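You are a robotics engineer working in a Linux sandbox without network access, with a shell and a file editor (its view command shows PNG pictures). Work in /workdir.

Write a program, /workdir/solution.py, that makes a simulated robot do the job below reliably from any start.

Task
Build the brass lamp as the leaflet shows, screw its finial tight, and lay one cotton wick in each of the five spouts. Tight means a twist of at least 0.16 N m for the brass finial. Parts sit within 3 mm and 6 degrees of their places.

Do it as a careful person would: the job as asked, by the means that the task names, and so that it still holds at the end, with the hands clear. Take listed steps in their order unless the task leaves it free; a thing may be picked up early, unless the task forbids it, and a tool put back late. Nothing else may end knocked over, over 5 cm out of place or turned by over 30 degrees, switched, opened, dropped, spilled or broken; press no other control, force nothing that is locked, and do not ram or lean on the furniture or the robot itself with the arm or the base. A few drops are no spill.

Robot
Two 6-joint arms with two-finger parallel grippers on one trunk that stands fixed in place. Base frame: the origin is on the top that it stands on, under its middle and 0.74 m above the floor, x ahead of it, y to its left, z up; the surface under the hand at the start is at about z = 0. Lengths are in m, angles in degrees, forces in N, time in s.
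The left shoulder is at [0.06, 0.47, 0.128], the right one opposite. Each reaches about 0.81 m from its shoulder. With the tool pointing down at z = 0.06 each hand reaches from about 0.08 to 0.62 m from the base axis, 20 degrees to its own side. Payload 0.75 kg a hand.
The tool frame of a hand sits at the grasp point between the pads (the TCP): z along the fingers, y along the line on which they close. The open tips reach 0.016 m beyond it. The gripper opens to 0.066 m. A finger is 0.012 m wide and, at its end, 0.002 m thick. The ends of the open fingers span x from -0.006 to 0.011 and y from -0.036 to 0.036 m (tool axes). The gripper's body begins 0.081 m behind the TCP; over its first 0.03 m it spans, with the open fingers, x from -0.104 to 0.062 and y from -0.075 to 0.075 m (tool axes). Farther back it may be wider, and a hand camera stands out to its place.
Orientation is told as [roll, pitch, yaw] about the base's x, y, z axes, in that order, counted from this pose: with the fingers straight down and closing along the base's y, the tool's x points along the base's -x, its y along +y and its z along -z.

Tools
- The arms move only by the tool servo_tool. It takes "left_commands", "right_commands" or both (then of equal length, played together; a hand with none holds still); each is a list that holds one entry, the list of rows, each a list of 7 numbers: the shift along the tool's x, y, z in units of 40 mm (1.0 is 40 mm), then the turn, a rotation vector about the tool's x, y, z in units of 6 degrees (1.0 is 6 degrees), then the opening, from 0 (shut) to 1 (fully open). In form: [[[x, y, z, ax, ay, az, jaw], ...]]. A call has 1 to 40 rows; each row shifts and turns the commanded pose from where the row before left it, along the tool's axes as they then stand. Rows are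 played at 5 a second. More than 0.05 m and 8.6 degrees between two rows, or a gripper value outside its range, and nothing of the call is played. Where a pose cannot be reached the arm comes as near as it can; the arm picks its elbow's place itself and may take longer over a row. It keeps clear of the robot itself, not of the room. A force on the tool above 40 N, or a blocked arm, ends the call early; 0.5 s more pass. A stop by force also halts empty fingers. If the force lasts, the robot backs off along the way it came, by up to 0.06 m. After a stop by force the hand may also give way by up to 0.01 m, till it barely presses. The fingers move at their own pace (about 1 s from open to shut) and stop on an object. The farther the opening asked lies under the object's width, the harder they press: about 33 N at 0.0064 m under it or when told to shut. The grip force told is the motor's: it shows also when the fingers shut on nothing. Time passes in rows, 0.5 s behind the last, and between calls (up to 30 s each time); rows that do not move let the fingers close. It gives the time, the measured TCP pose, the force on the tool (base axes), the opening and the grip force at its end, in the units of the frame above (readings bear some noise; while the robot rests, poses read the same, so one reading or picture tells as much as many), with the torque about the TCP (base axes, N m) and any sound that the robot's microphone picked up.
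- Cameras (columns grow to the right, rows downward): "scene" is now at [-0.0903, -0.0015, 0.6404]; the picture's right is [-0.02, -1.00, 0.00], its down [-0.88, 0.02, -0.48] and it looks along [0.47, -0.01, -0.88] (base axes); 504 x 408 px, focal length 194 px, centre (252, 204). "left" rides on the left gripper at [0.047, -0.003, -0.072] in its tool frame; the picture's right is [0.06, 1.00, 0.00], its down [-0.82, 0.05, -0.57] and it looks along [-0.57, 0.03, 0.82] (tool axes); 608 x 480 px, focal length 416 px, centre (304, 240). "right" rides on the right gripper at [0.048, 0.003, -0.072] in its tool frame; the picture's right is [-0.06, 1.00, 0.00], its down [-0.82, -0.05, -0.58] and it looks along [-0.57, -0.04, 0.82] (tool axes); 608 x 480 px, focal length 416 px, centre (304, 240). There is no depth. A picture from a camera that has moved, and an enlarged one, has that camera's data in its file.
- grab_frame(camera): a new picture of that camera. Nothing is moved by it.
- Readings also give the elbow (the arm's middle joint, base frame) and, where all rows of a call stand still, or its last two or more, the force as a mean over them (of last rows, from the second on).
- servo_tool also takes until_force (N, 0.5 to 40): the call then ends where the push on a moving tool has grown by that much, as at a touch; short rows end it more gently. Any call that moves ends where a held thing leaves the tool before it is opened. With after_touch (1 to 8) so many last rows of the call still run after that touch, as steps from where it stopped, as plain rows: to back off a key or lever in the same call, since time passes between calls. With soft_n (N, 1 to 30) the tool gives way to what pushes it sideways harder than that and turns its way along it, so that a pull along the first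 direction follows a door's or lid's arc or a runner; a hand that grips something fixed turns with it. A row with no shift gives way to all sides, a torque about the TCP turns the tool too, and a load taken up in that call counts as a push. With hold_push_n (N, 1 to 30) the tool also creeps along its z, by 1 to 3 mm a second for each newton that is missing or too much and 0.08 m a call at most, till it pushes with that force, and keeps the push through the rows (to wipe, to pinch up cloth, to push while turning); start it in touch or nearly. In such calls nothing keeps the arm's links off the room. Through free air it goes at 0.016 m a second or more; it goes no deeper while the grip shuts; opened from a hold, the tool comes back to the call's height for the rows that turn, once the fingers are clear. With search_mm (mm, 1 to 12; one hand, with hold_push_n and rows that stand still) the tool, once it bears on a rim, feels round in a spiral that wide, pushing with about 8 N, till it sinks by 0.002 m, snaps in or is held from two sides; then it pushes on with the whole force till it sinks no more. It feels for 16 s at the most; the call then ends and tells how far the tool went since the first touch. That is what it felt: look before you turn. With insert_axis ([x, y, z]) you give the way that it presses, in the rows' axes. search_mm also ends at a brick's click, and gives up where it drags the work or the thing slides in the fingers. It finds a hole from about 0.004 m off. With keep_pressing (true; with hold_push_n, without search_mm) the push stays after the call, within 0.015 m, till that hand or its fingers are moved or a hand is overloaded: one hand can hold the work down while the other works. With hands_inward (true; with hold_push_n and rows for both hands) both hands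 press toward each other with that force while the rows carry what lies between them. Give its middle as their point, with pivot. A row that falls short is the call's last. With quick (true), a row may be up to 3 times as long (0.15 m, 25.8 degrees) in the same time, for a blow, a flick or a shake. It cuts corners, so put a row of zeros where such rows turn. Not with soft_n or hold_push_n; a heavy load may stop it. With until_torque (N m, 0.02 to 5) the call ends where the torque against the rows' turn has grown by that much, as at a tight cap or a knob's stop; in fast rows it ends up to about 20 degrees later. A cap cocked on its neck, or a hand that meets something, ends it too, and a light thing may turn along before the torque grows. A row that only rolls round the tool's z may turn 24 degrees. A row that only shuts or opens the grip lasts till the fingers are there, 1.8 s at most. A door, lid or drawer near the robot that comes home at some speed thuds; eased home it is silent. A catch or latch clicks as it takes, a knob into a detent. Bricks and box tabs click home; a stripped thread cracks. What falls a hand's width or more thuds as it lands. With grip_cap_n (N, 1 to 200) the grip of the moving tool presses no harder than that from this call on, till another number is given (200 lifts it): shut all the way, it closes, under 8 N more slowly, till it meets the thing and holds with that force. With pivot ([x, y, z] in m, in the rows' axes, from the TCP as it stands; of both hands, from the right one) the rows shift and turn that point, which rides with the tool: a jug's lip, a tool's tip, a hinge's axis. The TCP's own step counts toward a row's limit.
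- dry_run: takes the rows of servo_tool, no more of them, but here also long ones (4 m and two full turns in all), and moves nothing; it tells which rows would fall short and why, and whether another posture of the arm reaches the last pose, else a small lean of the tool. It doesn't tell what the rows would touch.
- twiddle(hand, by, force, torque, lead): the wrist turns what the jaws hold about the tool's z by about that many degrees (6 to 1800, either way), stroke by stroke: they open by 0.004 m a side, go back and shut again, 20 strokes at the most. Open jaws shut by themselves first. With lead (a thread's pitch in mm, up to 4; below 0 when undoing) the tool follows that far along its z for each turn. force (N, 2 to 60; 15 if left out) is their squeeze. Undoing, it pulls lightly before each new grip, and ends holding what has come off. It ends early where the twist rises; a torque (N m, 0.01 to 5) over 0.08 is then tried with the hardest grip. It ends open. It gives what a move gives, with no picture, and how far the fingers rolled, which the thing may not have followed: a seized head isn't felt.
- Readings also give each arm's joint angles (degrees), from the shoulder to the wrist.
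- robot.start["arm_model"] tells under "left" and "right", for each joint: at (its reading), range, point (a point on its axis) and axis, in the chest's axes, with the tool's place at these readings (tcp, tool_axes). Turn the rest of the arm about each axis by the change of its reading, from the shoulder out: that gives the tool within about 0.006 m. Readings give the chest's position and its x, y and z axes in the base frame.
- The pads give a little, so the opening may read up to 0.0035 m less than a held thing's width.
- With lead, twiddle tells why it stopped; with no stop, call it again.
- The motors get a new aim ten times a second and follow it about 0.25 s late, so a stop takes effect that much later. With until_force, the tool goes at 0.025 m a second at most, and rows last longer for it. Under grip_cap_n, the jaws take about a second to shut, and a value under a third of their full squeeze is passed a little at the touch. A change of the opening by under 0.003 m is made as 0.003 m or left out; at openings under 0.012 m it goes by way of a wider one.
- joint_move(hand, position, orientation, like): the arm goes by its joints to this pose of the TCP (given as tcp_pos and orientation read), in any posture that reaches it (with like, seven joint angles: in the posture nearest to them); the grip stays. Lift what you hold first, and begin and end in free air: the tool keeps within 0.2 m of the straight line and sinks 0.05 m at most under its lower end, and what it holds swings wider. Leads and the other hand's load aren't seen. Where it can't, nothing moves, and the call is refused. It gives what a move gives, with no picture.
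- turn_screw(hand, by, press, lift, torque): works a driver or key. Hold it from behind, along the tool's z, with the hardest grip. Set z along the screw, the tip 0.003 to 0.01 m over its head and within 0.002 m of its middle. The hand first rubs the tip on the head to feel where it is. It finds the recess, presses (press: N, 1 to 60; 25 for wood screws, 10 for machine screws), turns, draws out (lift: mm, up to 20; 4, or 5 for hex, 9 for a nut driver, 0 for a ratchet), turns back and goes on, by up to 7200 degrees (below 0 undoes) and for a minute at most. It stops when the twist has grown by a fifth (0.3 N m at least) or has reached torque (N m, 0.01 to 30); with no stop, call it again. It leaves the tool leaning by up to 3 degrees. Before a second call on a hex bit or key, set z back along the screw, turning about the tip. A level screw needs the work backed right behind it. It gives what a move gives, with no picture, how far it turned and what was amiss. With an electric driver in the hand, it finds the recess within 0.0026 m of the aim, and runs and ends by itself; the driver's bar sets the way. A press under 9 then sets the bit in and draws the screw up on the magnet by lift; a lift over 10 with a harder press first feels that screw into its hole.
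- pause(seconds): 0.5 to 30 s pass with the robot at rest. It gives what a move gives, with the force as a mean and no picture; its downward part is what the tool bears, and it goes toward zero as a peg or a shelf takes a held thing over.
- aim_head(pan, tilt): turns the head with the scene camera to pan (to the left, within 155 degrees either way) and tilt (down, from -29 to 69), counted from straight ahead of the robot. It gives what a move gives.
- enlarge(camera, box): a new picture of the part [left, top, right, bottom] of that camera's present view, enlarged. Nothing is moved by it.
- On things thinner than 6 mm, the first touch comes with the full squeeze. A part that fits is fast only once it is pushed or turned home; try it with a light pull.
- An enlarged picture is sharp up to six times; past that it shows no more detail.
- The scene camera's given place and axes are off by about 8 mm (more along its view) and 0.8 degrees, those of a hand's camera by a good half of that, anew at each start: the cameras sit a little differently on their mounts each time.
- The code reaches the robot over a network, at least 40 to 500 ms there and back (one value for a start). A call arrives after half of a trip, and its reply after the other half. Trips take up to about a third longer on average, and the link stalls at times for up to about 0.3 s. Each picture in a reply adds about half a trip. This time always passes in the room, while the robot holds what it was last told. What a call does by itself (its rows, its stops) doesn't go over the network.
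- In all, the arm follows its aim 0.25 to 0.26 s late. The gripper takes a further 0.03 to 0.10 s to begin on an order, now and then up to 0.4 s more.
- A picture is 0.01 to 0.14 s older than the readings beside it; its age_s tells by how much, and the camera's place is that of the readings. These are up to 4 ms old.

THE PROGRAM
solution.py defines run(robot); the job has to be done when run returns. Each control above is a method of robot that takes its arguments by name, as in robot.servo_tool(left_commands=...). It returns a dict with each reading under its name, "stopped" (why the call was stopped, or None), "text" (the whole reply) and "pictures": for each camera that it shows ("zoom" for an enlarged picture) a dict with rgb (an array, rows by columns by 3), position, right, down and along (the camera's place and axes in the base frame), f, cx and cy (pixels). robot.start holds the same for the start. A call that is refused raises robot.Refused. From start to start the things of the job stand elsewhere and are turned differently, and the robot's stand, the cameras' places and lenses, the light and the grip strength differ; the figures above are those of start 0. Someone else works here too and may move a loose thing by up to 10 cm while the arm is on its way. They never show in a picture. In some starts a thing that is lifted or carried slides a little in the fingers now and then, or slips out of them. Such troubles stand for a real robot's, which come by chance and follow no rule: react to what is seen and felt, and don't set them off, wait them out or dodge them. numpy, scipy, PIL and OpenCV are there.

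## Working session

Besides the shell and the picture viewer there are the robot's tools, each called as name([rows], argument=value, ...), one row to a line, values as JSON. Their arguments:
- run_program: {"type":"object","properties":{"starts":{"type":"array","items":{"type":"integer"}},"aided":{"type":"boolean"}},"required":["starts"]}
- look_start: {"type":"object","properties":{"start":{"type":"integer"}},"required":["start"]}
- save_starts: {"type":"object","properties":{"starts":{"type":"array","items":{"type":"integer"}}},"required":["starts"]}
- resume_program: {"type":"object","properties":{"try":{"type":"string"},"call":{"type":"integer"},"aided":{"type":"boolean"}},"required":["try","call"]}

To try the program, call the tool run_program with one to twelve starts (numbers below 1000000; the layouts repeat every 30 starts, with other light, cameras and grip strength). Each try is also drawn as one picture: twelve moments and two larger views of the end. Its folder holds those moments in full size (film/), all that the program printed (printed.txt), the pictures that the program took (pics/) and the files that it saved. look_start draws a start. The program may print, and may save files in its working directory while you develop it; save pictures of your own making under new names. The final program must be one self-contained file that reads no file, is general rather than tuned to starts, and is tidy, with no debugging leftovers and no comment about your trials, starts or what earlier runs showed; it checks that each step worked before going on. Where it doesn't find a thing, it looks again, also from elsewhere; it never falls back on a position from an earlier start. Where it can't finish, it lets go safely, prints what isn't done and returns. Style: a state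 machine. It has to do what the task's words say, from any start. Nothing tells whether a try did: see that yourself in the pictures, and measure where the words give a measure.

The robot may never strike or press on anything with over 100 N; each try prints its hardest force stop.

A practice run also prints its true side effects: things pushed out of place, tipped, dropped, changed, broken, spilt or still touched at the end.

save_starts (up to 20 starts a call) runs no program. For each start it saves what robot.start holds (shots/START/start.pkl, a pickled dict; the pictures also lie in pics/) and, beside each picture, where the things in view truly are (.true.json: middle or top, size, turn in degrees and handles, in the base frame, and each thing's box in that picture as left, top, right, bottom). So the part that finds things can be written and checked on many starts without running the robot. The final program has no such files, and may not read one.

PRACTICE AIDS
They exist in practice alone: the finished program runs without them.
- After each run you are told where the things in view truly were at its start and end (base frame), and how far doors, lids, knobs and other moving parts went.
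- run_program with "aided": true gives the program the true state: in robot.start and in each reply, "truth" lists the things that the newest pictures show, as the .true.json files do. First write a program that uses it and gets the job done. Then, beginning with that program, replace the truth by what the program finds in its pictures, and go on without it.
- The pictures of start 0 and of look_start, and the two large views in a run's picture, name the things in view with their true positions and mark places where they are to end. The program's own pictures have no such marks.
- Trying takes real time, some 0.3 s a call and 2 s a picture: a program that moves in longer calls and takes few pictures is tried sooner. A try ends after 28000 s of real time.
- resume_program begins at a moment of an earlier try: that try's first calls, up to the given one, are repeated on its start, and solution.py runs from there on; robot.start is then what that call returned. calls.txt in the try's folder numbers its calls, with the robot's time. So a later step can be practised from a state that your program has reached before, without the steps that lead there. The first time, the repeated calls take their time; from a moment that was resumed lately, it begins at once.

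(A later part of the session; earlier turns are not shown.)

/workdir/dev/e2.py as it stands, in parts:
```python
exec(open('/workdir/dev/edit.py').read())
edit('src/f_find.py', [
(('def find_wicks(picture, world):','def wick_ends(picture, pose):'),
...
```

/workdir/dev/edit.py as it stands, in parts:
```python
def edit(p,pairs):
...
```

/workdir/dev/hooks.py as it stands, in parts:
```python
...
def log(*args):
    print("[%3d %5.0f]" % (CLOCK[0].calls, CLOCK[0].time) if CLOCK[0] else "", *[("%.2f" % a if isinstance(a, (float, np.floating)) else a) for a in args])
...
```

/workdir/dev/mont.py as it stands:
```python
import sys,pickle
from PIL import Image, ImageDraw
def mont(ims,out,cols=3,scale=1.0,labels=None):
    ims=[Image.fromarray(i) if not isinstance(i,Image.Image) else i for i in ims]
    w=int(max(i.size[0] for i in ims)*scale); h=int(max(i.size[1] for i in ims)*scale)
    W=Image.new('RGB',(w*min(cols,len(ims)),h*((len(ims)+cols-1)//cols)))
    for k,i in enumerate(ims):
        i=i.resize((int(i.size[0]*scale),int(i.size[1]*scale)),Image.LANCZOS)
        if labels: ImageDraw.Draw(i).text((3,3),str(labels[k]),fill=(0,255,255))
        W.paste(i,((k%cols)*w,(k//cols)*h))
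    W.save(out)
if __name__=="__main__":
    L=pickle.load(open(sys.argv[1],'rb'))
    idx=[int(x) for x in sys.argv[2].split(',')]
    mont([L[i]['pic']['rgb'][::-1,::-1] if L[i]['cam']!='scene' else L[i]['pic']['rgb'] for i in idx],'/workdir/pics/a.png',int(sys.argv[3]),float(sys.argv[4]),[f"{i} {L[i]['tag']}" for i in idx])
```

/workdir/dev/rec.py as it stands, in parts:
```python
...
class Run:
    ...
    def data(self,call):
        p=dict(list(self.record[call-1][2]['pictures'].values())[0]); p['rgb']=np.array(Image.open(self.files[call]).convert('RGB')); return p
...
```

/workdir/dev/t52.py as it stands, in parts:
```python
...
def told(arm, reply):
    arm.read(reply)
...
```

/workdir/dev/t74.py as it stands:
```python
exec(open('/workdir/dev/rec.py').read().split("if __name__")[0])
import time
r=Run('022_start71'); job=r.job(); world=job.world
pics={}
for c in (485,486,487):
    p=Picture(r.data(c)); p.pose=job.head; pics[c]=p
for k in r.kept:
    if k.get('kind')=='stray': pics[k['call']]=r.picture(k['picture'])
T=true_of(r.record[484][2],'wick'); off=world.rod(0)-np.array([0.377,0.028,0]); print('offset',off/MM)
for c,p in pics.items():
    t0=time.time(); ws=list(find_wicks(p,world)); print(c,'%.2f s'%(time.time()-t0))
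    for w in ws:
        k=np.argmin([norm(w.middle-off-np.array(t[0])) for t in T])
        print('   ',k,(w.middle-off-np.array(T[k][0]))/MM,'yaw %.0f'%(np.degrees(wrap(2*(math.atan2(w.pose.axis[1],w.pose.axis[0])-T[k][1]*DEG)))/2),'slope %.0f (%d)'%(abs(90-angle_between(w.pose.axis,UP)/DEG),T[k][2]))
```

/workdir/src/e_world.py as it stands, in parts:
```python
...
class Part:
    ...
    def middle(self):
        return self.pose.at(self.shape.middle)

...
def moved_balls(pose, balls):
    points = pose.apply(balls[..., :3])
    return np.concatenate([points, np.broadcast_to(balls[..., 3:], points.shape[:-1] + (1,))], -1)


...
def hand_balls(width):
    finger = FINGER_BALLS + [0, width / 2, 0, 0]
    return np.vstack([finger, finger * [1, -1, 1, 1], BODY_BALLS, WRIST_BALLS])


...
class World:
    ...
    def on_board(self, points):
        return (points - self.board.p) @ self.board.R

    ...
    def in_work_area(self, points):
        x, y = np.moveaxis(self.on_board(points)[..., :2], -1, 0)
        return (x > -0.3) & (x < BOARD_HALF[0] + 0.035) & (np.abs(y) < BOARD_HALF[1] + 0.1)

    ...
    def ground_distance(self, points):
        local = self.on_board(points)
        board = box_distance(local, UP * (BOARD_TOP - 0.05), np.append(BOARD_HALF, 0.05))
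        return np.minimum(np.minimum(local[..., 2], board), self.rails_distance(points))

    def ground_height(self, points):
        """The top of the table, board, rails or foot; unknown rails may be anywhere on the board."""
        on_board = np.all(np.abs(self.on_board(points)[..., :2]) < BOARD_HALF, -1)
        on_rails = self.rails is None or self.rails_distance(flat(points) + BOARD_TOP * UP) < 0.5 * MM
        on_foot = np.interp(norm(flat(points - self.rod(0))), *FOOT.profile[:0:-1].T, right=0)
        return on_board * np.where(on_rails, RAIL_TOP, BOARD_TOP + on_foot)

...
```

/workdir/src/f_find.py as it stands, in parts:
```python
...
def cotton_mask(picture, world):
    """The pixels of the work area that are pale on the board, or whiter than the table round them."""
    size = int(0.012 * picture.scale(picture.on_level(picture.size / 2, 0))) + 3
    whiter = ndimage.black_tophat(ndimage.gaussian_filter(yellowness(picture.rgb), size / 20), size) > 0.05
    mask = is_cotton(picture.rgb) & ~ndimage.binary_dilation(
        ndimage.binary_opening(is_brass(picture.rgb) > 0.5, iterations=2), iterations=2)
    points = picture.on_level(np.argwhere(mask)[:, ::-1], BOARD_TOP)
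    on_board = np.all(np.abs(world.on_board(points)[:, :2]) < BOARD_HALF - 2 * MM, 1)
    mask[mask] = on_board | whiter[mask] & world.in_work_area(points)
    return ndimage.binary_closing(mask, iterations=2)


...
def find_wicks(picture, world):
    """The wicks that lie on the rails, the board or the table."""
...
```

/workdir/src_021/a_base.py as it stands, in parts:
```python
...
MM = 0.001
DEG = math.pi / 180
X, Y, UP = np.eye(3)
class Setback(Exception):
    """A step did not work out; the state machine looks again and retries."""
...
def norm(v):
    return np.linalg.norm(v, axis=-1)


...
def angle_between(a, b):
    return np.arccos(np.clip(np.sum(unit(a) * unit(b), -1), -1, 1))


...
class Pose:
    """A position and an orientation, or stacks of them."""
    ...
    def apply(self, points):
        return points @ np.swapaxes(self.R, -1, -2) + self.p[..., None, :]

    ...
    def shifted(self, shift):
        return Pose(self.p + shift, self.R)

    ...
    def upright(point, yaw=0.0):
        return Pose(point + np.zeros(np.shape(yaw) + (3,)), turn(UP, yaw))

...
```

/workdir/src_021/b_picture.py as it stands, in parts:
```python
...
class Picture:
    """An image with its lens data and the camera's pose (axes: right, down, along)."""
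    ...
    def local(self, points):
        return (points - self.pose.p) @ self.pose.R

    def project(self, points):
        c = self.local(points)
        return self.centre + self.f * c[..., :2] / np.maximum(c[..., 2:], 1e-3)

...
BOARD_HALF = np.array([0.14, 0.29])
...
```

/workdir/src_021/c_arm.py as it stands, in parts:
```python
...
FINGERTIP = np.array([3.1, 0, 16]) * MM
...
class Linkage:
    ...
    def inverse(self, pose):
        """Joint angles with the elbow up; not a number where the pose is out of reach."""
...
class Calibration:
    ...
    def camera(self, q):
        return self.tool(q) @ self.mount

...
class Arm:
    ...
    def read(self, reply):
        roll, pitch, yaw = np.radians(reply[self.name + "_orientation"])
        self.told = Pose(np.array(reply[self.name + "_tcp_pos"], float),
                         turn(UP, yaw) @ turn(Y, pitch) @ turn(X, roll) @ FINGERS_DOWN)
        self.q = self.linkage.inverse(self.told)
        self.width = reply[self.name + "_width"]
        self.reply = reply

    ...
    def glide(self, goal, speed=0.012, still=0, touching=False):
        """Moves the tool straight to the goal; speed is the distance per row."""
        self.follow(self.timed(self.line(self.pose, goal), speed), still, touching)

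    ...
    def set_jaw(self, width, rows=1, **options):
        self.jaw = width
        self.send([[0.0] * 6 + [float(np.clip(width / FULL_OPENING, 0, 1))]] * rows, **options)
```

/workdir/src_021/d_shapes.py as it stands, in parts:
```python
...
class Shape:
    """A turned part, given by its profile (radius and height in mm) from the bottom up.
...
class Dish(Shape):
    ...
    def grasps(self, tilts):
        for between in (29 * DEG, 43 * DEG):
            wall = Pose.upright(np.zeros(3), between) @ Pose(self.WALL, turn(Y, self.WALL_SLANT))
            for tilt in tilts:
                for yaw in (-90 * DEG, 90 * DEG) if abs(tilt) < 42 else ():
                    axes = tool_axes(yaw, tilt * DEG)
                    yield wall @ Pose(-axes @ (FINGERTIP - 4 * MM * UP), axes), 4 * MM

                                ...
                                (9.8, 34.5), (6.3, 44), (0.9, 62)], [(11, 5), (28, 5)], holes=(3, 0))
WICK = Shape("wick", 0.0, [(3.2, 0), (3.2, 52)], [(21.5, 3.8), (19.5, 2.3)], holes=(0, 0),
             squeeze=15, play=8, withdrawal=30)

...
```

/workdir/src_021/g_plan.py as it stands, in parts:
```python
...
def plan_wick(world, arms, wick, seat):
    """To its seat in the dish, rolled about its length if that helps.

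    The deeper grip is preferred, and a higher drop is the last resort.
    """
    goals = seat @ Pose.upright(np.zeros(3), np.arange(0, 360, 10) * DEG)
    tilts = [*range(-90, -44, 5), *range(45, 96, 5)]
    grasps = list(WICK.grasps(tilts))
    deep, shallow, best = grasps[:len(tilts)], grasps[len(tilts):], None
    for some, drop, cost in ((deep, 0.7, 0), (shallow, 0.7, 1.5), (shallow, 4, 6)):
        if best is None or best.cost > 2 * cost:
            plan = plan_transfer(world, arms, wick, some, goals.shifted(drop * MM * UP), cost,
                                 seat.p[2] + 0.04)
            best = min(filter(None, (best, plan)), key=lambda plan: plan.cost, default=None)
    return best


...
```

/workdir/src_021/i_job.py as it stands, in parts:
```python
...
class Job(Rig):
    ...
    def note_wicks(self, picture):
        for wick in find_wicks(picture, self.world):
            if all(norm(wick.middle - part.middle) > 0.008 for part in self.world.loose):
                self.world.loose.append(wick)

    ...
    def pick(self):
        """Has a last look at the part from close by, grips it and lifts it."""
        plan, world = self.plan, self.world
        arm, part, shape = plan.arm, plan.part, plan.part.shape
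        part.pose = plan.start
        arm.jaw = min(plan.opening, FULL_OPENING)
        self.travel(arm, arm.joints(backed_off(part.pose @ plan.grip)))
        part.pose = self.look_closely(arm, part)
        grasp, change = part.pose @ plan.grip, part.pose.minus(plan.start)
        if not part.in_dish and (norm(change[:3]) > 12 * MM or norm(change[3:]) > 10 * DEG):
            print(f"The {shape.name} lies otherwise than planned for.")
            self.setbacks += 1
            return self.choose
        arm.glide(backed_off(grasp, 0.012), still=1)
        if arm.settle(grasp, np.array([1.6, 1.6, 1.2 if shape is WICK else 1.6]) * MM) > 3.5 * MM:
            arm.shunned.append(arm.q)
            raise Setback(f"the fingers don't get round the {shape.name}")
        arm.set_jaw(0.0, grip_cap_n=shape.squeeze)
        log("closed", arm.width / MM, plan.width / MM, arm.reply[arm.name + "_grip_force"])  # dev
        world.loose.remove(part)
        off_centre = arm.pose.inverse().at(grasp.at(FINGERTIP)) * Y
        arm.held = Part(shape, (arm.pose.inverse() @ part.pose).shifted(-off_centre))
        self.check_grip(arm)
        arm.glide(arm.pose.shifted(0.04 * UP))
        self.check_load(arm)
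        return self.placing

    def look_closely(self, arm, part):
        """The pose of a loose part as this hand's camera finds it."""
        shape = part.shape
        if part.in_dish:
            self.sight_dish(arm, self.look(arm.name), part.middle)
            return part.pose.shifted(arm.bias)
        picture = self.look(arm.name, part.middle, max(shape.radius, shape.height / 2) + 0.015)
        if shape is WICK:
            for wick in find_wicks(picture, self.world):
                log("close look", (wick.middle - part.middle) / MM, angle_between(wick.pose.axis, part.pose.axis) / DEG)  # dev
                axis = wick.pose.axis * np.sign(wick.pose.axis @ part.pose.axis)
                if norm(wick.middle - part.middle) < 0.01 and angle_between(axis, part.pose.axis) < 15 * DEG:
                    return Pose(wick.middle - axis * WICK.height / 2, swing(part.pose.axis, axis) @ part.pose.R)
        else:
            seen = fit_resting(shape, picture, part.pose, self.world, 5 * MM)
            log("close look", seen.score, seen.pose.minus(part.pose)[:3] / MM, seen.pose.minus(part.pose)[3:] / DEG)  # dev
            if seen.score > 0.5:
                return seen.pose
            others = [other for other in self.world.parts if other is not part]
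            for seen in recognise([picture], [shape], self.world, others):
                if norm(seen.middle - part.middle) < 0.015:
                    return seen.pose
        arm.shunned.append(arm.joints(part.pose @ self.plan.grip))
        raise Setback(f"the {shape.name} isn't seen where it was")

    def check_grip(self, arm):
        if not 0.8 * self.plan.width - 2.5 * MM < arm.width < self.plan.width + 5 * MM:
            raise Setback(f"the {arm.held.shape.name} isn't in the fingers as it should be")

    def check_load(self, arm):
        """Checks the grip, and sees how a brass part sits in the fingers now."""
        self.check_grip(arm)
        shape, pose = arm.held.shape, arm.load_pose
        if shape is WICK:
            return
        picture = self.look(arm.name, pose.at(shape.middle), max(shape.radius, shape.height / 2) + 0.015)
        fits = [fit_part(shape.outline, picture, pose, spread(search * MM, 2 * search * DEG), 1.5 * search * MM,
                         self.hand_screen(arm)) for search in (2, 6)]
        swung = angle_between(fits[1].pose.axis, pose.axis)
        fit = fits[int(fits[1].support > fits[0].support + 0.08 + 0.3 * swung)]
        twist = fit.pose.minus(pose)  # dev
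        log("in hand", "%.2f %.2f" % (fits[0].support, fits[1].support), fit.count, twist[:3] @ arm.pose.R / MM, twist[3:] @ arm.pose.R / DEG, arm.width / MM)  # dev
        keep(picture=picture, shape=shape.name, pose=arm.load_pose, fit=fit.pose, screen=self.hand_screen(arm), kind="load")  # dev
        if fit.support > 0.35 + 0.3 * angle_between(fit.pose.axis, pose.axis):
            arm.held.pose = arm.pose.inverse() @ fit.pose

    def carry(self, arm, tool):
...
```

```bash
cd /workdir && cat src/h_rig.py; sed -n 1,45p src/a_base.py; cat dev/rec.py
```

```text
# ---------------------------------------------------------------------------- the robot

class Rig:
    """The two arms and three cameras, and the moves and looks that the steps share."""

    def __init__(self, robot):
        self.robot = robot
        self.arms = {name: Arm(robot, name) for name in ("left", "right")}
        self.lenses = {name: Picture(data) for name, data in robot.start["pictures"].items()}
        self.head = self.world = None
        self.room, self.random = 0.035, np.random.default_rng(0)

    def other(self, arm):
        return self.arms["left" if arm.name == "right" else "right"]

    def look(self, camera, target=None, half=0.0):
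        """A new picture; with a target, enlarged to show that far round it."""
        arm = self.arms.get(camera)
        if target is None:
            picture = Picture(self.robot.grab_frame(camera=camera)["pictures"][camera])
        else:
            lens = self.lenses[camera]
            lens.pose = arm.calibration.camera(arm.q) if arm else self.head
            reach = lens.size * np.clip(half * lens.scale(target) / lens.size[1], 1 / 12, 0.5)
            middle = np.clip(lens.project(target), reach, lens.size - reach)
            box = np.rint([*(middle - reach), *(middle + reach)]).astype(int).tolist()
            picture = Picture(self.robot.enlarge(camera=camera, box=box)["pictures"]["zoom"])
        if arm:
            arm.q = arm.linkage.inverse(picture.told @ arm.calibration.told_mount.inverse())
            picture.pose = arm.calibration.camera(arm.q)
        elif self.head:
            picture.pose = self.head
        return picture

    def travel(self, arm, goal, speed=0.04):
        """Takes the arm to these joint angles, moving the other one away if it is in the way."""
        if not arm.linkage.allows(goal, 0):
            raise Setback(f"the {arm.name} arm can't reach there")
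        arm.regain_track()
        if np.abs(goal - arm.q).max() < 0.5 * DEG:
            return
        other = self.other(arm)
        for room in (self.room, self.room / 2, self.room / 4):
            for make_way in (False, True):
                others = arm_balls(other, other.q, other.width, other.held)
                blocked = ball_gaps(arm_balls(arm, goal, arm.jaw, arm.held), others).min() < 0.01
                if (make_way or blocked) and not other.held and not arm.parking:
                    self.park(other)
                    others = arm_balls(other, other.q, other.width)
                route = plan_route(self.world, arm, goal, others, room, self.random)
                if route is not None:
                    arm.follow(arm.timed(route, speed), still=1)
                    miss = arm.pose.minus(arm.calibration.tool(goal))
                    arm.tracked = norm(miss[:3]) < 0.02 and norm(miss[3:]) < 5 * DEG
                    if not arm.tracked:
                        raise Setback(f"the {arm.name} arm didn't arrive")
                    return
        arm.shunned.append(goal)
        raise Setback(f"the {arm.name} arm finds no free way")

    def park(self, arm):
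        """Puts the hand high up on its own side, out of the head camera's view of the board."""
        arm.parking = True
        try:
            self.travel(arm, np.radians([-10 * arm.side, -20, 100, 0, 80, 0]))
        finally:
            arm.parking = False

    def clear_hands(self):
        for arm in self.arms.values():
            self.park(arm)

    def find_board(self):
        for tilt in (None, 60, 69, 50):
            if tilt:
                self.robot.aim_head(pan=0, tilt=tilt)
            self.head = None
            picture = self.look("scene")
            board = find_board(picture)
            if board:
                board = self.world.board if self.world and self.world.foot else board
                fit = sight_board(picture, board, (0.01, 1 * DEG), (12, 6, 3, 2))
                log("board", board.p, fit.support)  # dev
                if fit.support > 0.4:
                    self.head = corrected_camera(picture, fit)
                    return board
        raise Setback("the work board isn't in sight")

    def calibrate(self, arm):
        """Finds where the hand and its camera truly are, from the fingers and the board's edges."""
        calibration = arm.calibration = Calibration(arm.linkage, arm.calibration.told_mount)
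        views = []

        def sight(q, picture, sure):
            picture.pose = calibration.camera(q)
            fit = sight_board(picture, self.world.board, *(
                ((0.004, 1 * DEG), (15, 6, 3)) if sure else ((0.012, 3 * DEG), (60, 25, 8, 4, 3))))
            if fit.support * fit.count > 15:
                calibration.add_board(q, picture, fit)

        for goal in plan_calibration(self.world, arm, self.random):
            try:
                self.travel(arm, goal)
            except Setback as setback:
                log("calibration view skipped", setback)  # dev
                continue
            picture = self.look(arm.name)
            picture.pose = calibration.mount
            eye = Pose(picture.pose.p, np.eye(3))
            fit = fit_outline(lambda picture, pose: finger_outline(picture, pose @ eye.inverse(), arm.width),
                              [picture], eye, spread(0.006, 0.8 * DEG), (40, 20, 8, 4, 3), trust=4)
            if fit.support > 0.4:
                calibration.add_fingers(picture, fit)
                calibration.solve()
            views.append((arm.q, picture))
            sight(*views[-1], len(calibration.sightings) > 3)
            calibration.solve()
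            log("cal", len(views), fit.support, np.degrees(calibration.offsets))  # dev
        for _ in range(2):
            calibration.sightings = []
            for view in views:
                sight(*view, True)
            misfits = calibration.solve()
        log("calibrated", arm.name, misfits, np.degrees(calibration.offsets), calibration.values[6:9] / MM, np.degrees(calibration.values[9:12]), calibration.values[12:15] / MM)  # dev
        if (np.sum(misfits < 6) < 5 or not calibration.finger_sightings
                or np.abs(calibration.values / calibration.DOUBT).max() > 8):
            calibration.set(np.zeros(18))
            raise Setback(f"the {arm.name} arm's views of the board don't agree")
        arm.calibrated = True

    def hand_screen(self, *arms):
        """The hands as balls that may hide things from a camera, less the camera's own housing."""
        return np.vstack([moved_balls(arm.pose, hand_balls(arm.width)) for arm in arms])


"""Builds the brass lamp: stem pieces, oil dish, sleeve, finial and five wicks.

The work board defines the frame in which everything is planned. Each arm calibrates
itself against the board's edges and its own fingers, parts are located by fitting their
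outlines to pictures, and a state machine (class Job) runs and checks the leaflet's steps.
Lengths are in metres and angles in radians unless a name says otherwise.
"""
import itertools
import math
from dataclasses import dataclass

import cv2
import numpy as np
from scipy import ndimage
from scipy.optimize import least_squares
from scipy.sparse.csgraph import dijkstra

MM = 0.001
DEG = math.pi / 180
X, Y, UP = np.eye(3)


class Setback(Exception):
    """A step did not work out; the state machine looks again and retries."""


# ---------------------------------------------------------------------------- geometry

def norm(v):
    return np.linalg.norm(v, axis=-1)


def unit(v):
    v = np.asarray(v, float)
    return v / np.maximum(norm(v), 1e-12)[..., None]


def flat(v):
    return np.asarray(v, float) * [1, 1, 0]


def wrap(angle):
    return (angle + math.pi) % (2 * math.pi) - math.pi


exec(open('/workdir/dev/load.py').read())
sys.path.insert(0,'/workdir/dev')
from mont import mont
from PIL import Image
class Run:
    def __init__(self,tag):
        self.dir=(glob.glob(f'/workdir/runs/{tag}')+glob.glob(f'/workdir/runs/{tag}*'))[0]; d=pickle.load(open(self.dir+'/rec.pkl','rb'))
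        self.start,self.record,self.kept,self.state,self.snaps=d['start'],d['record'],d['kept'],d.get('state'),d.get('snaps')
        files=sorted(f for f in glob.glob(self.dir+'/pics/*.png') if not os.path.basename(f).startswith('000'))
        files.sort(key=lambda f:int(os.path.basename(f).split('_')[0]))
        calls=[i+1 for i,r in enumerate(self.record) if not isinstance(r[2],str) and r[2].get('pictures')]
        self.files=dict(zip(calls,files[len(files)-len(calls):]))
    def data(self,call):
        p=dict(list(self.record[call-1][2]['pictures'].values())[0]); p['rgb']=np.array(Image.open(self.files[call]).convert('RGB')); return p
    def picture(self,entry):
        _,call,p,R=entry; pic=Picture(self.data(call)); pic.pose=Pose(p,R); return pic
    def job(self,call=1e9):
        return thaw(pickle.loads(zlib.decompress([x for x in self.snaps if x[0]<=call][-1][2])),Rb(),{})
    def arms(self):
        rb=Rb(); rb.start=self.start; arms={h:Arm(rb,h) for h in('left','right')}
        for h in arms:
            arms[h].calibration.told_mount=Pose(*self.state['mount'][h]); arms[h].calibration.set(self.state['cal'][h])
        return arms
    def show(self,calls,cols=3,scale=1.0,out='/workdir/pics/a.png'):
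        ims=[]
        for c in calls:
            a=self.record[c-1][1]; rgb=self.data(c)['rgb']
            rgb=(255*(rgb/255)**0.75).astype(np.uint8)
            ims.append(rgb if a.get('camera')=='scene' else np.ascontiguousarray(rgb[::-1,::-1]))
        mont(ims,out,cols,scale,['%d %s'%(c,self.record[c-1][1].get('camera')) for c in calls])
P=lambda e:Pose(e[1],e[2])
def draw(p,groups,flip=True,k=1):
    im=cv2.resize((255*(p.rgb/255)**0.7).astype(np.uint8),None,fx=k,fy=k,interpolation=cv2.INTER_CUBIC)
    for pts,n,j in groups:
        for u in p.project(pts): cv2.circle(im,tuple(np.int32((u+0.5)*k*8-4).tolist()),12,(0,255,255) if j is brass_edge else (0,255,0),-1,cv2.LINE_AA,3)
    return np.ascontiguousarray(im[::-1,::-1]) if flip else im
if __name__=='__main__':
    r=Run(sys.argv[1])
    if len(sys.argv)>2: r.show([int(c) for c in sys.argv[2].split(',')],int(sys.argv[3]) if len(sys.argv)>3 else 3,float(sys.argv[4]) if len(sys.argv)>4 else 1)
    else: print(list(r.files))
def world_of(r):
    s=r.state; W=World(Pose(*s['board'])); W.rails=s['rails']; mk=lambda t:Part(SHAPES[t[0]],Pose(t[1],t[2]))
    W.foot=mk(s['foot']); W.loose=[mk(t) for t in s['loose']]; W.built=[mk(t) for t in s['built']]; return W
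```

```bash
cd /workdir && cat > dev/e3.py <<'EOF'
exec(open('/workdir/dev/edit.py').read())
edit('src/f_find.py', [
("""    on_board = np.all(np.abs(world.on_board(points)[:, :2]) < BOARD_HALF - 2 * MM, 1)
    mask[mask] = on_board | whiter[mask] & world.in_work_area(points)
""", """    local = world.on_board(points)[:, :2]
    on_table = whiter[mask] & world.in_work_area(points) & (local[:, 0] < BOARD_HALF[0] - 2 * MM)
    mask[mask] = on_table | np.all(np.abs(local) < BOARD_HALF - 2 * MM, 1)
"""),
])
edit('src/d_shapes.py', [
("""WICK = Shape("wick", 0.0, [(3.2, 0), (3.2, 52)], [(21.5, 3.8), (19.5, 2.3)], holes=(0, 0),
             squeeze=15, play=8, withdrawal=30)""",
"""WICK = Shape("wick", 0.0, [(3.2, 0), (3.2, 52)], [(21.5, 3.8), (19.5, 2.3), (19.5, 1), (9, 1)],
             holes=(0, 0), squeeze=15, play=8, withdrawal=30)"""),
("FINGERTIP - 4 * MM * UP), axes), 4 * MM", "FINGERTIP - 6 * MM * UP), axes), 4 * MM"),
])
edit('src/g_plan.py', [
(("    The deeper grip is preferred, and", "        if best is None or best.cost > 2 * cost"),
"""    Deep grips near the middle are preferred, and a higher drop is the last resort.
    \"\"\"
    goals = seat @ Pose.upright(np.zeros(3), np.arange(0, 360, 10) * DEG)
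    tilts = [*range(-90, -44, 5), *range(45, 96, 5)]
    grasps, best = list(WICK.grasps(tilts)), None
    for grip, drop, cost in ((0, 0.7, 0), (1, 0.7, 1.5), (2, 0.7, 4), (1, 4, 6), (2, 4, 8), (3, 4, 12)):
        some = grasps[grip * len(tilts):][:len(tilts)]
"""),
])
edit('src/i_job.py', [
("""            raise Setback(f"the fingers don't get round the {shape.name}")
        arm.set_jaw(0.0, grip_cap_n=shape.squeeze)
""", """            raise Setback(f"the fingers don't get round the {shape.name}")
        if shape is WICK and self.ground_gap(arm) < 2.8 * MM:
            arm.glide(arm.pose.shifted(-(self.ground_gap(arm) + 1.5 * MM) * UP), 0.003, touching=True)
            part.pose = part.pose.shifted(self.ground_gap(arm) * UP)
        arm.set_jaw(0.0, grip_cap_n=shape.squeeze)
"""),
("""        arm.glide(arm.pose.shifted(0.04 * UP))
        self.check_load(arm)
        return self.placing
""", """        width = arm.width
        arm.glide(arm.pose.shifted(0.04 * UP))
        if not self.check_load(arm) and abs(arm.width - width) > 1 * MM:
            raise Setback(f"the {shape.name} has moved in the fingers")
        return self.placing

    def ground_gap(self, arm):
        \"\"\"How far the fingers are above what they would come down on.\"\"\"
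        balls = moved_balls(arm.pose, hand_balls(arm.width))
        return np.min(self.world.ground_distance(balls[:, :3]) - balls[:, 3])
"""),
("""        \"\"\"Checks the grip, and sees how a brass part sits in the fingers now.\"\"\"
        self.check_grip(arm)
        shape, pose = arm.held.shape, arm.load_pose
        if shape is WICK:
            return
""", """        \"\"\"Checks the grip and sees how a brass part sits in the fingers now; False if that isn't plain.\"\"\"
        self.check_grip(arm)
        shape, pose = arm.held.shape, arm.load_pose
        if shape is WICK:
            return True
"""),
("""        if fit.support > 0.35 + 0.3 * angle_between(fit.pose.axis, pose.axis):
            arm.held.pose = arm.pose.inverse() @ fit.pose
""", """        if fit.support < 0.35 + 0.3 * angle_between(fit.pose.axis, pose.axis):
            return False
        arm.held.pose = arm.pose.inverse() @ fit.pose
        return True
"""),
])
EOF
python dev/e3.py; grep -n "^RAIL\|^FINGER\|^BOARD" src/*.py; cat dev/load.py; python dev/t74.py; grep -h "closed" runs/021_*/printed.txt | head -30; sed -n 1,200p dev/t71.py
```

```text
src/a_base.py:141:FINGERS_DOWN = np.diag([-1.0, 1.0, -1.0])
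src/b_picture.py:199:BOARD_HALF = np.array([0.14, 0.29])
src/b_picture.py:200:BOARD_TOP, BOARD_ROUNDING = 0.012, 0.0035
src/b_picture.py:201:RAIL_TOP, RAIL_OFFSET, RAIL_HALF = 0.02, 0.017, np.array([0.003, 0.09, 0.02])
src/c_arm.py:4:FINGERTIP = np.array([3.1, 0, 16]) * MM
src/c_arm.py:6:FINGER = np.array([[15.9, 17.6, -20], [8.4, 0.9, 17.3], [7.5, 0.1, 15.9], [-1.3, 0.1, 16],
src/e_world.py:31:FINGER_BALLS = np.vstack([
import pickle,sys,glob,os,time,json
_s=''.join(open(f).read() for f in sorted(glob.glob('/workdir/src/*.py')))+open('/workdir/dev/hooks.py').read()
open('/tmp/all_%d.py'%os.getuid(),'w').write(_s); exec(compile(_s,'/tmp/all_%d.py'%os.getuid(),'exec'))
class Rb:
    class Refused(Exception): pass
def start(n):
    rb=Rb(); rb.start=pickle.load(open(f'/workdir/shots/{n}/start.pkl','rb')); return rb
def truth(n):
    return json.load(open(glob.glob(f'/workdir/shots/{n}/pics/*scene*.true.json')[0]))
SHAPES={s.name:s for s in STACK+[FOOT,FINIAL,WICK]}
offset [-6.09 -4.31  0.  ]
485 0.09 s
    2 [2.99 1.3  2.92] yaw 2 slope 6 (0)
    1 [ 1.07 -0.39  0.4 ] yaw 0 slope 19 (22)
486 0.06 s
    1 [ 0.36  0.21 -0.1 ] yaw -0 slope 18 (22)
487 0.07 s
    2 [2.98 1.39 2.92] yaw 2 slope 6 (0)
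    3 [ 3.07 -1.12 -0.2 ] yaw 1 slope 10 (11)
    4 [ 5.95 -3.76 -6.8 ] yaw -10 slope 0 (22)
    1 [ 0.9  -0.44  0.4 ] yaw 1 slope 19 (22)
    0 [ 1.14 -1.14  0.2 ] yaw 1 slope 0 (60)
489 0.06 s
    0 [ 0.42 -2.94  0.2 ] yaw 1 slope 0 (60)
    1 [ 0.35 -2.2   0.4 ] yaw 2 slope 19 (22)
491 0.05 s
    0 [ 2.45 -1.86  0.2 ] yaw 2 slope 0 (60)
493 0.06 s
    0 [-0.82 -4.18  0.2 ] yaw 0 slope 0 (60)
    1 [ 0.49 -3.03  0.4 ] yaw 2 slope 19 (22)
495 0.05 s
    1 [ 0.98 -2.46  0.4 ] yaw 1 slope 19 (22)
497 0.06 s
    2 [ 0.41 -2.88  0.2 ] yaw 0 slope 0 (0)
    1 [ 1.03 -3.75  0.4 ] yaw 1 slope 19 (22)
    0 [ 0.37 -4.02  0.2 ] yaw 0 slope 0 (60)
499 0.08 s
    4 [ 2.53 -0.26 -6.8 ] yaw -3 slope 0 (22)
    3 [ 0.44 -2.55 -0.04] yaw -0 slope 10 (11)
    2 [ 0.56 -1.07  0.2 ] yaw 1 slope 0 (0)
501 0.06 s
    4 [-0.08  1.54 -6.8 ] yaw 4 slope 0 (22)
    3 [ 1.09 -2.04 -0.04] yaw -0 slope 10 (11)
503 0.07 s
    4 [ 1.79 -0.17 -6.8 ] yaw -2 slope 0 (22)
    3 [ 0.03 -2.6  -0.04] yaw -0 slope 10 (11)
    2 [ 0.27 -1.14  0.2 ] yaw 0 slope 0 (0)
505 0.05 s
    3 [ 1.06 -2.09 -0.04] yaw -0 slope 10 (11)
    4 [-1.18  0.28 -6.8 ] yaw 6 slope 0 (22)
[ 44   113] closed 26.20 26.63 26.00
[ 76   177] closed 51.00 54.00 26.00
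[105   231] closed 23.00 23.14 25.40
[138   295] closed 38.50 40.00 26.30
[163   341] closed 28.50 29.68 25.80
[187   383] closed 41.50 44.00 25.70
[212   429] closed 3.50 4.00 25.90
[241   491] closed 21.50 23.00 26.10
[287   588] closed 22.70 23.60 26.10
[302   664] closed 23.50 23.60 26.30
[343   733]    closed [ 1.62 -0.64  1.39] [-4.4, -12.3, -0.8] [0.22, 0.0, 0.06] w 22.5 [] []
[348   743]    closed [ 1.32 -1.06  0.4 ] [-3.1, -14.6, -1.0] [0.11, -0.06, -0.01] w 22.7 [] []
[353   754]    closed [ 1.28 -1.18 -1.42] [-4.7, -15.6, -1.4] [0.19, -0.09, -0.04] w 23.0 [] []
[358   764]    closed [ 1.89 -0.82 -1.18] [1.2, -1.4, 2.8] [-0.03, -0.01, -0.01] w 22.7 [] []
[363   775]    closed [ 0.79 -1.52 -2.43] [-4.1, -16.5, -1.4] [0.12, -0.08, -0.01] w 22.7 [] []
[368   785]    closed [ 0.63 -1.98 -1.93] [-5.2, -15.7, -0.8] [0.1, -0.11, 0.01] w 22.7 [] []
[373   795]    closed [-2.53  1.87 -4.87] [-4.9, -3.7, 3.1] [0.24, -0.14, -0.04] w 22.5 [] []
[378   802]    closed [ 0.93 -0.12 -4.5 ] [-0.3, -5.2, 0.5] [-0.04, 0.09, -0.02] w 23.5 [] []
[383   809]    closed [ 0.74  0.98 -4.72] [-3.3, -8.9, -0.1] [0.18, -0.19, 0.02] w 23.5 [] []
[388   816]    closed [ 0.63  0.05 -4.29] [-0.5, -1.5, 1.1] [-0.1, -0.16, 0.0] w 22.5 [] []
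[393   823]    closed [ 0.22  0.28 -5.05] [-1.4, -2.5, 2.4] [-0.04, 0.13, -0.01] w 23.2 [] []
[398   830]    closed [ 0.45 -0.32 -5.4 ] [-4.8, -10.9, -0.9] [0.21, -0.08, -0.03] w 23.2 [] []
[410   860] closed 6.30 6.40 17.80
[428   895] closed 6.00 6.40 23.20
[444   926] closed 6.00 6.40 23.70
[465   961] closed 6.30 6.40 17.80
[479   987] closed 5.50 6.40 15.60
[ 45   117] closed 26.20 26.63 33.00
[ 76   176] closed 50.80 54.00 32.90
[103   226] closed 23.10 23.14 33.00
import re,glob,sys,numpy as np
rows=[]
for f in sorted(glob.glob('/workdir/runs/01[6-8]_*/printed.txt')+glob.glob('/workdir/runs/02[1-9]_*/printed.txt')):
    name=None
    for l in open(f):
        m=re.search(r'\] plan (.*?) (thread|set_down|start_finial|lay_wick) ',l)
        if m: name=m.group(1); k=0
        m=re.search(r'closed ([\d.]+) ([\d.]+) ([\d.]+)$',l)
        if m: w0=float(m.group(1))
        m=re.search(r'\[ *(\d+) +\d+\] in hand ([\d.]+) ([\d.]+) (\d+) \[(.*?)\] \[(.*?)\] ([\d.]+)',l)
        if m:
            t=np.array(m.group(5).split(),float); r=np.array(m.group(6).split(),float)
            rows.append((f.split('/')[3],int(m.group(1)),name,k,float(m.group(2)),float(m.group(3)),t,r,float(m.group(7))-w0)); k+=1
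print(len(rows))
for r in rows:
    if max(r[4:6])<0.42 or abs(r[8])>0.9 or (r[3]>0 and (np.linalg.norm(r[6])>2.8 or np.linalg.norm(r[7])>4)) or np.linalg.norm(r[7])>8: print(*r[:6],r[6],r[7],'dw %.1f'%r[8])
```

```bash
cd /workdir && cat > dev/e4.py <<'EOF'
exec(open('/workdir/dev/edit.py').read())
edit('src/i_job.py', [
(("        if shape is WICK and self.ground_gap(arm) < 2.8 * MM:", "        arm.set_jaw(0.0, grip_cap_n=shape.squeeze)"),
"""        if shape is WICK and self.tip_gap(arm) < 2.8 * MM:
            arm.glide(arm.pose.shifted(-(self.tip_gap(arm) + 2 * MM) * UP), 0.003, still=1, touching=True)
            log("touched down", self.tip_gap(arm) / MM)  # dev
            part.pose = part.pose.shifted(self.tip_gap(arm) * UP)
"""),
(("    def ground_gap(self, arm):", "    def look_closely"),
"""    def tip_gap(self, arm):
        \"\"\"How high the fingertips are above the ground.\"\"\"
        tips = arm.pose.apply(FINGERTIP + np.outer([-0.5, 0.5], arm.width * Y))
        return np.min(tips[:, 2] - self.world.ground_height(tips)) - 4 * MM * abs(arm.pose.R[2, 0])

"""),
])
EOF
python dev/e4.py; python dev/t71.py
cat > dev/t75.py <<'EOF'
exec(open('/workdir/dev/rec.py').read().split("if __name__")[0])
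old={}
exec(compile(''.join(open(f).read() for f in sorted(glob.glob('/workdir/src_021/*.py')))+open('/workdir/dev/hooks.py').read(),'old','exec'),old)
for tag in sorted(glob.glob('/workdir/runs/021_*')):
    r=Run(os.path.basename(tag))
    # close looks and surveys
    for i,(call,name,blob) in enumerate(r.snaps):
        nxt=r.snaps[i+1][0] if i+1<len(r.snaps) else len(r.record)
        if name=='survey' and i<3:
            job=r.job(nxt); world=job.world; known=[p for p in world.loose if p.shape is WICK]
            rails=world.rails; world.rails=None; world.loose=[p for p in world.loose if p.shape is not WICK]
            for c in [c for c in r.files if call<c<=nxt]:
                p=Picture(r.data(c)); p.pose=job.head; job.note_wicks(p)
            new=[p for p in world.loose if p.shape is WICK]
            d=[min(((w.middle-k.middle) for k in known),key=norm)/MM for w in new]
            print(tag[-7:],'survey',len(known),len(new),np.abs(d).max(0))
        if name=='pick':
            job=r.job(call)
            if job.plan.part.shape is not WICK or job.plan.part.in_dish: continue
            cs=[c for c in r.files if call<c<=nxt]
            if not cs: continue
            arm=job.plan.arm; p=Picture(r.data(cs[0])); arm.q=arm.linkage.inverse(p.told@arm.calibration.told_mount.inverse()); p.pose=arm.calibration.camera(arm.q)
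            part=job.plan.part
            ws=[w for w in find_wicks(p,job.world) if norm(w.middle-part.middle)<0.01]
            wo=[w for w in old['find_wicks'](p,job.world) if norm(w.middle-part.middle)<0.01]
            if len(ws)!=1 or len(wo)!=1: print('   ',cs[0],'new',[(w.middle-part.middle)/MM for w in ws],'old',[(w.middle-part.middle)/MM for w in wo])
            else: print('   ',cs[0],(ws[0].middle-wo[0].middle)/MM,'%.1f'%(min(angle_between(ws[0].pose.axis,s*wo[0].pose.axis) for s in(1,-1))/DEG),end=';')
    print()
EOF
python dev/t75.py 2>&1 | tail -60
```

```text
1082
016_start0 81 large collar 0 0.31 0.31 [-0.47 -0.35  0.31] [ 0.1   0.63 -0.12] dw 0.0
016_start0 240 top sleeve 1 0.25 0.19 [-1.89  0.76  1.14] [-1.57  0.49 -0.44] dw 0.0
016_start0 251 top sleeve 2 0.31 0.31 [-1.53  0.08  0.06] [-0.38  0.22 -0.1 ] dw -0.1
016_start1 215 stem bead 1 0.4 0.39 [-0.38 -0.43  0.11] [-0.42 -0.8  -0.1 ] dw 0.0
016_start13 48 bell piece 1 0.59 0.59 [ 3.13 -0.89  0.01] [ 0.7   3.05 -1.05] dw -0.3
016_start18 51 bell piece 1 0.64 0.63 [ 0.39  0.09 -0.04] [-0.87 -4.96  1.36] dw -0.6
016_start18 61 bell piece 2 0.73 0.74 [ 0.99 -0.1  -1.62] [-0.47  5.35  0.7 ] dw -0.6
016_start2 67 bell piece 2 0.66 0.67 [ 1.23  0.56 -0.02] [ 3.48  4.39 -5.79] dw -0.3
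016_start22 83 large collar 1 0.73 0.73 [-2.14  1.76  4.29] [ 0.01 -1.13 -0.03] dw 0.0
016_start27 136 small collar 1 0.48 0.42 [-0.87  0.7   0.21] [-5.7  -3.12 -3.36] dw 0.0
016_start27 193 flared piece 2 0.88 0.88 [ 1.93 -0.12 -0.59] [ 0.43  5.54 -0.11] dw -0.2
016_start3 212 oil dish 1 0.74 0.85 [ 1.03  1.02 -2.6 ] [-1.77  1.32 -0.46] dw 0.0
016_start4 254 top sleeve 1 0.58 0.55 [ 2.1  -2.67 -1.97] [6.99 3.01 1.98] dw 0.0
016_start4 306 finial 2 0.31 0.24 [1.14 0.28 0.04] [ 0.23  1.42 -0.04] dw -0.6
017_start36 83 large collar 0 0.34 0.34 [-0.51  0.16  0.26] [ 0.09 -0.14 -0.14] dw 0.0
017_start36 170 stem bead 1 0.5 0.47 [-4.04 -1.85 -4.65] [  5.22 -18.87   2.91] dw 0.0
017_start36 315 finial 2 0.4 0.41 [0.   0.02 0.53] [ 0.6   1.63 -0.03] dw 0.0
017_start38 243 top sleeve 1 0.39 0.4 [-0.65  0.36  1.76] [-0.41  1.11 -0.15] dw 0.0
017_start40 315 finial 3 0.38 0.36 [-0.62  0.06 -0.45] [ 1.32 -0.78 -0.01] dw 0.0
017_start40 320 finial 4 0.44 0.45 [-1.36  0.68  2.59] [0.21 0.98 0.01] dw -0.9
017_start40 332 finial 6 0.4 0.41 [ 0.23  0.49 -1.  ] [0.59 1.17 0.01] dw -0.9
017_start41 303 finial 1 0.67 0.67 [ 0.86 -0.27  2.28] [-0.58 -5.14  0.22] dw -0.2
017_start42 338 finial 2 0.39 0.39 [0.67 0.17 0.16] [ 0.21  6.28 -0.  ] dw 0.0
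017_start45 48 bell piece 1 0.53 0.68 [ 0.42 -0.5  -0.54] [ 0.59  4.94 -0.9 ] dw -0.3
017_start45 106 vase piece 1 0.7 0.7 [-2.1  -0.29  1.87] [-0.09 -3.62  0.08] dw 0.0
017_start46 315 finial 2 0.36 0.34 [-0.46 -0.01  0.6 ] [-0.46  0.95  0.03] dw -0.4
017_start51 82 large collar 1 0.76 0.76 [ 1.87 -0.08  0.94] [ 0.13  4.58 -0.21] dw 0.0
017_start51 207 flared piece 2 0.72 0.72 [ 0.83 -0.85 -1.59] [ 0.82  4.7  -0.6 ] dw -0.3
018_start53 286 finial 1 0.69 0.7 [-0.78 -0.3  -0.3 ] [ 0.29 -5.   -0.12] dw 0.0
018_start54 89 large collar 0 0.77 0.76 [ 1.5   0.13 -0.8 ] [ 0.74  8.64 -0.88] dw 0.0
018_start54 228 stem bead 2 0.67 0.67 [ 0.89 -0.27 -0.29] [-2.72 -3.35 -1.48] dw 0.0
018_start54 234 stem bead 3 0.6 0.61 [-1.7   0.06 -1.53] [-0.08 -8.25 -0.14] dw -0.7
018_start54 287 oil dish 2 0.73 0.77 [ 0.77 -0.92  2.63] [-1.58  1.34  0.56] dw 0.4
018_start54 307 top sleeve 1 0.31 0.18 [ 1.89 -1.71 -0.35] [3.95 1.06 0.71] dw 0.0
018_start55 234 oil dish 1 0.58 0.42 [ 0.08 -2.85  3.7 ] [ 2.53 -0.65  1.49] dw 0.0
018_start55 258 top sleeve 1 0.29 0.05 [-3.16  1.05  0.38] [ -3.85 -15.8   -1.2 ] dw 0.0
018_start56 267 finial 1 0.55 0.55 [ 2.    0.96 -2.12] [-0.43  4.36  0.56] dw -0.2
018_start58 255 top sleeve 1 0.47 0.39 [ 1.22 -1.15 -1.3 ] [3.66 1.75 1.32] dw 0.0
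018_start59 48 bell piece 1 0.54 0.54 [-0.62  0.19  0.35] [ 0.06 -5.47 -0.04] dw 0.0
018_start61 183 stem bead 1 0.41 0.25 [ 0.23 -0.58 -0.12] [-0.53 -0.06 -0.14] dw 0.0
018_start61 383 finial 1 0.72 0.72 [-0.07 -0.29  3.5 ] [-0.15  1.52  0.  ] dw 0.0
018_start69 49 bell piece 1 0.64 0.67 [ 0.24  0.05 -0.15] [-0.19 -4.23  0.26] dw 0.0
018_start69 61 bell piece 2 0.61 0.64 [ 0.27 -0.04 -0.25] [ 0.47  6.5  -0.7 ] dw 0.0
018_start72 59 bell piece 2 0.71 0.71 [ 1.84 -2.86  0.19] [ 2.91  4.08 -4.12] dw -0.5
018_start72 226 oil dish 1 0.69 0.77 [ 2.2  -1.65  3.71] [2.29 3.96 0.93] dw -0.2
018_start73 48 bell piece 1 0.5 0.65 [ 0.09 -0.15 -0.51] [ 0.1   4.04 -0.17] dw 0.0
018_start82 115 large collar 0 0.36 0.36 [-1.72  0.3   3.23] [ 0.28  2.3  -0.34] dw 0.0
018_start82 117 large collar 1 0.74 0.74 [-0.7   0.43  3.03] [ 0.12  4.94 -0.15] dw 0.0
021_start60 245 top sleeve 1 0.36 0.35 [ 0.22 -1.43 -0.05] [ 0.8  -0.05  0.15] dw 0.0
021_start60 256 top sleeve 2 0.47 0.34 [ 1.09  0.17 -0.43] [-4.05 -1.22 -0.71] dw 0.0
021_start60 259 top sleeve 3 0.38 0.29 [-0.11 -0.32  0.31] [-1.61 -1.79 -0.21] dw 0.0
021_start62 216 oil dish 1 0.73 0.82 [-1.46 -1.22  3.98] [ 1.14 -0.81  0.28] dw 0.0
021_start64 159 stem bead 1 0.62 0.54 [-0.77 -0.54 -0.47] [ 4.21 -3.53  2.02] dw 0.0
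021_start64 249 top sleeve 1 0.36 0.41 [ 1.51 -0.77  2.56] [1.77 7.19 0.79] dw 0.0
021_start65 198 flared piece 1 0.77 0.77 [ 1.89 -0.05 -0.61] [-0.49 -0.33  0.29] dw -1.5
021_start65 223 oil dish 1 0.26 0.27 [1.33 3.95 2.85] [-6.15  2.56  1.6 ] dw 0.1
021_start65 245 top sleeve 1 0.4 0.17 [0.21 0.62 0.03] [-4.19 -1.33 -2.34] dw 0.0
021_start66 77 large collar 0 0.39 0.39 [-0.9  -0.36  0.17] [ 0.02 -0.   -0.04] dw 0.0
021_start66 164 stem bead 1 0.55 0.51 [-3.98  2.11 -3.48] [ -4.23 -16.67  -2.53] dw 0.0
021_start66 173 stem bead 2 0.14 0.37 [ 12.97  -1.97 -19.14] [ 2.09 -7.77  1.53] dw 0.0
021_start67 46 bell piece 0 0.41 0.4 [-0.48  0.33 -0.47] [-0.29 -3.94  0.46] dw 0.0
021_start67 61 bell piece 2 0.49 0.52 [0.48 0.02 0.27] [-0.02 -7.51  0.18] dw 0.0
021_start67 229 oil dish 1 0.46 0.88 [0.87 2.06 8.93] [-3.41 -3.27  0.88] dw -0.6
021_start68 239 top sleeve 1 0.45 0.45 [ 0.71 -0.77  1.83] [2.99 5.79 1.05] dw 0.0
021_start68 249 top sleeve 2 0.45 0.6 [-8.09  1.33  4.21] [ -0.72 -12.22  -0.62] dw 0.0
021_start71 276 finial 0 0.71 0.69 [ 1.86 -1.48  0.03] [-0.06  8.07  0.13] dw 0.0
021_start75 49 bell piece 1 0.79 0.81 [ 0.35 -0.03 -0.63] [ 0.27  5.37 -0.38] dw 0.0
021_start75 220 oil dish 0 0.22 0.31 [-0.54  0.27  3.06] [-0.46 -0.02 -1.96] dw 1.9
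start60 survey 5 6 [86.88 93.1  20.  ]
    407 [-0.  0. -0.] 0.0;    425 [ 0.9 -0.  -0. ] 0.0;    441 [-0.  0. -0.] 0.0;    461 [-0.  0. -0.] 0.0;    476 [-0. -0. -0.] 0.0;
start62 survey 5 5 [0. 0. 0.]
    413 [-0.68  0.   -0.  ] 0.0;    427 [-0. -0. -0.] 0.0;    450 [ 0. -0. -0.] 0.0;    467 [-0.87  0.   -0.  ] 0.0;    485 [-0.82  0.   -0.  ] 0.0;
start63 survey 5 5 [0. 0. 0.]
    451 [-0. -0. -0.] 0.0;    473 [-0.  0. -0.] 0.0;    494 [-0.  0. -0.] 0.0;    510 [ 0. -0. -0.] 0.0;    527 [ 0. -0. -0.] 0.0;
start64 survey 5 5 [0.69 0.   0.  ]
    367 [ 3.3  -0.02 -0.  ] 0.0;    381 [-3.44  0.02 -0.  ] 0.0;    397 [-0.73  0.   -0.  ] 0.0;    414 [-0. -0. -0.] 0.0;    428 [ 3.61 -0.03 -0.  ] 0.0;
start65 survey 5 5 [0. 0. 0.]
    443 [-0.72 -0.01 -0.  ] 0.0;    458 [ 0.  0. -0.] 0.0;    472 [-0. -0. -0.] 0.0;    490 [-0.55 -0.01 -0.  ] 0.0;    508 [-0.5  -0.01 -0.  ] 0.0;
start66 survey 5 5 [0. 0. 0.]
    394 [-0. -0. -0.] 0.0;    407 [-0.58 -0.   -0.  ] 0.0;    421 [ 0. -0. -0.] 0.0;    436 [-0.58 -0.   -0.  ] 0.0;    452 [-0.49 -0.   -0.  ] 0.0;
start67 survey 5 5 [0. 0. 0.]
    402 [ 3.5   0.05 -0.  ] 0.0;    417 new [array([-2.05, -0.68,  0.  ])] old []
    429 [ 5.12  0.06 -0.  ] 0.0;    445 [-0.94 -0.01 -0.  ] 0.0;    462 new [array([-2.12, -0.05,  0.  ])] old []
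    473 [ 0.93  0.01 -0.  ] 0.0;    489 [-0.82 -0.01 -0.  ] 0.0;
start68 survey 5 5 [0.02 2.24 0.  ]
    361 [ 4.65 -0.05 -0.  ] 0.0;    374 [-4.55  0.06 -0.  ] 0.0;    387 [-0.93  0.01 -0.  ] 0.0;    400 [-0. -0. -0.] 0.0;    414 [-0.55  0.01 -0.  ] 0.0;
start70 survey 5 6 [ 66.07 227.62  20.  ]
    365 [ 0.72 -0.   -0.  ] 0.0;    378 [ 0.  0. -0.] 0.0;    392 [ 0. -0. -0.] 0.0;    408 [-0.61  0.   -0.  ] 0.0;    424 [-0. -0. -0.] 0.0;
start71 survey 5 5 [0. 0. 0.]
    434 [-0.83 -0.   -0.  ] 0.0;    454 [ 0. -0. -0.] 0.0;    475 [-1.31 -0.   -0.  ] 0.0;    489 [-0.52 -0.   -0.  ] 0.0;    503 [-0.5 -0.  -0. ] 0.0;
start74 survey 5 5 [0. 0. 0.]
    350 [ 0.  0. -0.] 0.0;    368 [-0.76  0.01 -0.  ] 0.0;    384 [ 0. -0. -0.] 0.0;    398 [-0. -0. -0.] 0.0;    416 [-0. -0. -0.] 0.0;
start75 survey 5 5 [0. 0. 0.]
    458 [-0. -0. -0.] 0.0;    475 [ 0. -0. -0.] 0.0;    496 [-0.68  0.   -0.  ] 0.0;    509 [-0.67  0.   -0.  ] 0.0;
```

```bash
cd /workdir && for n in 64 67 68; do echo $n; grep -h "held wick\|close look" runs/021_start$n/printed.txt | tail -11; done
cat > dev/t76.py <<'EOF'
exec(open('/workdir/dev/rec.py').read().split("if __name__")[0])
ims=[]
for tag in ('021_start60','021_start70'):
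    r=Run(tag)
    for i,(call,name,blob) in enumerate(r.snaps[:3]):
        nxt=r.snaps[i+1][0]
        if name=='survey':
            job=r.job(nxt); world=job.world; world.rails=None
            for c in [c for c in r.files if call<c<=nxt]:
                p=Picture(r.data(c)); p.pose=job.head
                ws=[w for w in find_wicks(p,world) if w.middle[2]<0.015]
                if ws:
                    im=np.uint8(p.rgb).copy(); m=cotton_mask(p,world); im2=im.copy(); im2[m]=(255,0,255)
                    for w in ws: print(tag,c,w.middle,world.on_board(w.middle)); cv2.circle(im,tuple(np.int32(p.project(w.middle)).tolist()),12,(0,255,0),1)
                    ims+= [im,im2]
r=Run('021_start68'); ims+=[np.uint8(r.data(c)['rgb']) for c in (361,374)]
mont(ims,'/workdir/pics/a.png',2,1.0)
EOF
python dev/t76.py
```

```text
64
[381   776] close look [1.94 1.02 0.  ] 0.16
[390   792] held wick 0.98 7 [-0.07  0.    3.23]
[397   807] close look [ -4.9  -34.19   0.  ] 179.70
[397   807] close look [-0.87  0.93  0.  ] 179.93
[405   823] held wick 0.37 10 [0.04 0.   0.25]
[414   841] close look [0.28 0.4  0.  ] 0.49
[420   853] held wick 0.76 14 [0.03 0.   0.16]
[428   870] close look [-3.67 -0.19  0.  ] 179.89
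[435   890] held wick 0.83 10 [0.49 0.03 1.64]
[452   924] held wick 0.98 7 [ 0.01 -0.   -0.35]
[467   948] held wick 0.00 7 [0. 0. 0.]
67
[408   744] held wick 0.96 7 [-0.08  0.    3.27]
[429   783] close look [-4.89 -0.76  0.  ] 179.88
[435   797] held wick 0.95 7 [-0.13  0.    4.91]
[445   813] close look [-1.68 -0.36  0.  ] 179.93
[452   829] held wick 0.45 14 [0.09 0.   0.09]
[473   865] close look [-0.96 -0.26  0.  ] 0.15
[479   877] held wick 0.40 14 [ 0.    0.   -0.61]
[489   896] close look [-1.95  0.83  0.  ] 179.96
[495   908] held wick 0.00 7 [0. 0. 0.]
[533   969] held wick 0.99 7 [-0.03  0.    1.17]
[549   993] held wick 0.62 7 [-0.07  0.    2.29]
68
[367   774] held wick 0.91 7 [-0.09 -0.    4.71]
[374   792] close look [ 3.92 -0.27  0.  ] 0.01
[380   806] held wick 0.95 7 [-0.09 -0.    4.07]
[387   820] close look [0.42 0.17 0.  ] 179.85
[393   834] held wick 0.43 14 [-0.28  0.    0.03]
[400   851] close look [ 0.54 -1.09  0.  ] 0.00
[407   865] held wick 0.90 14 [-0.06  0.   -0.57]
[414   878] close look [-0.4  -0.22  0.  ] 0.19
[421   898] held wick 0.71 14 [ 0.16  0.01 -0.71]
[437   932] held wick 0.98 7 [-0.04 -0.    1.66]
[452   958] held wick 0.66 14 [-0.9   0.    0.56]
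021_start60 7 [ 0.04 -0.03  0.  ] [-0.17 -0.01  0.  ]
021_start60 9 [ 0.04 -0.03  0.  ] [-0.17 -0.01  0.  ]
021_start70 7 [0.15 0.21 0.  ] [-0.15  0.12  0.  ]
021_start70 8 [0.15 0.21 0.  ] [-0.15  0.12  0.  ]
```

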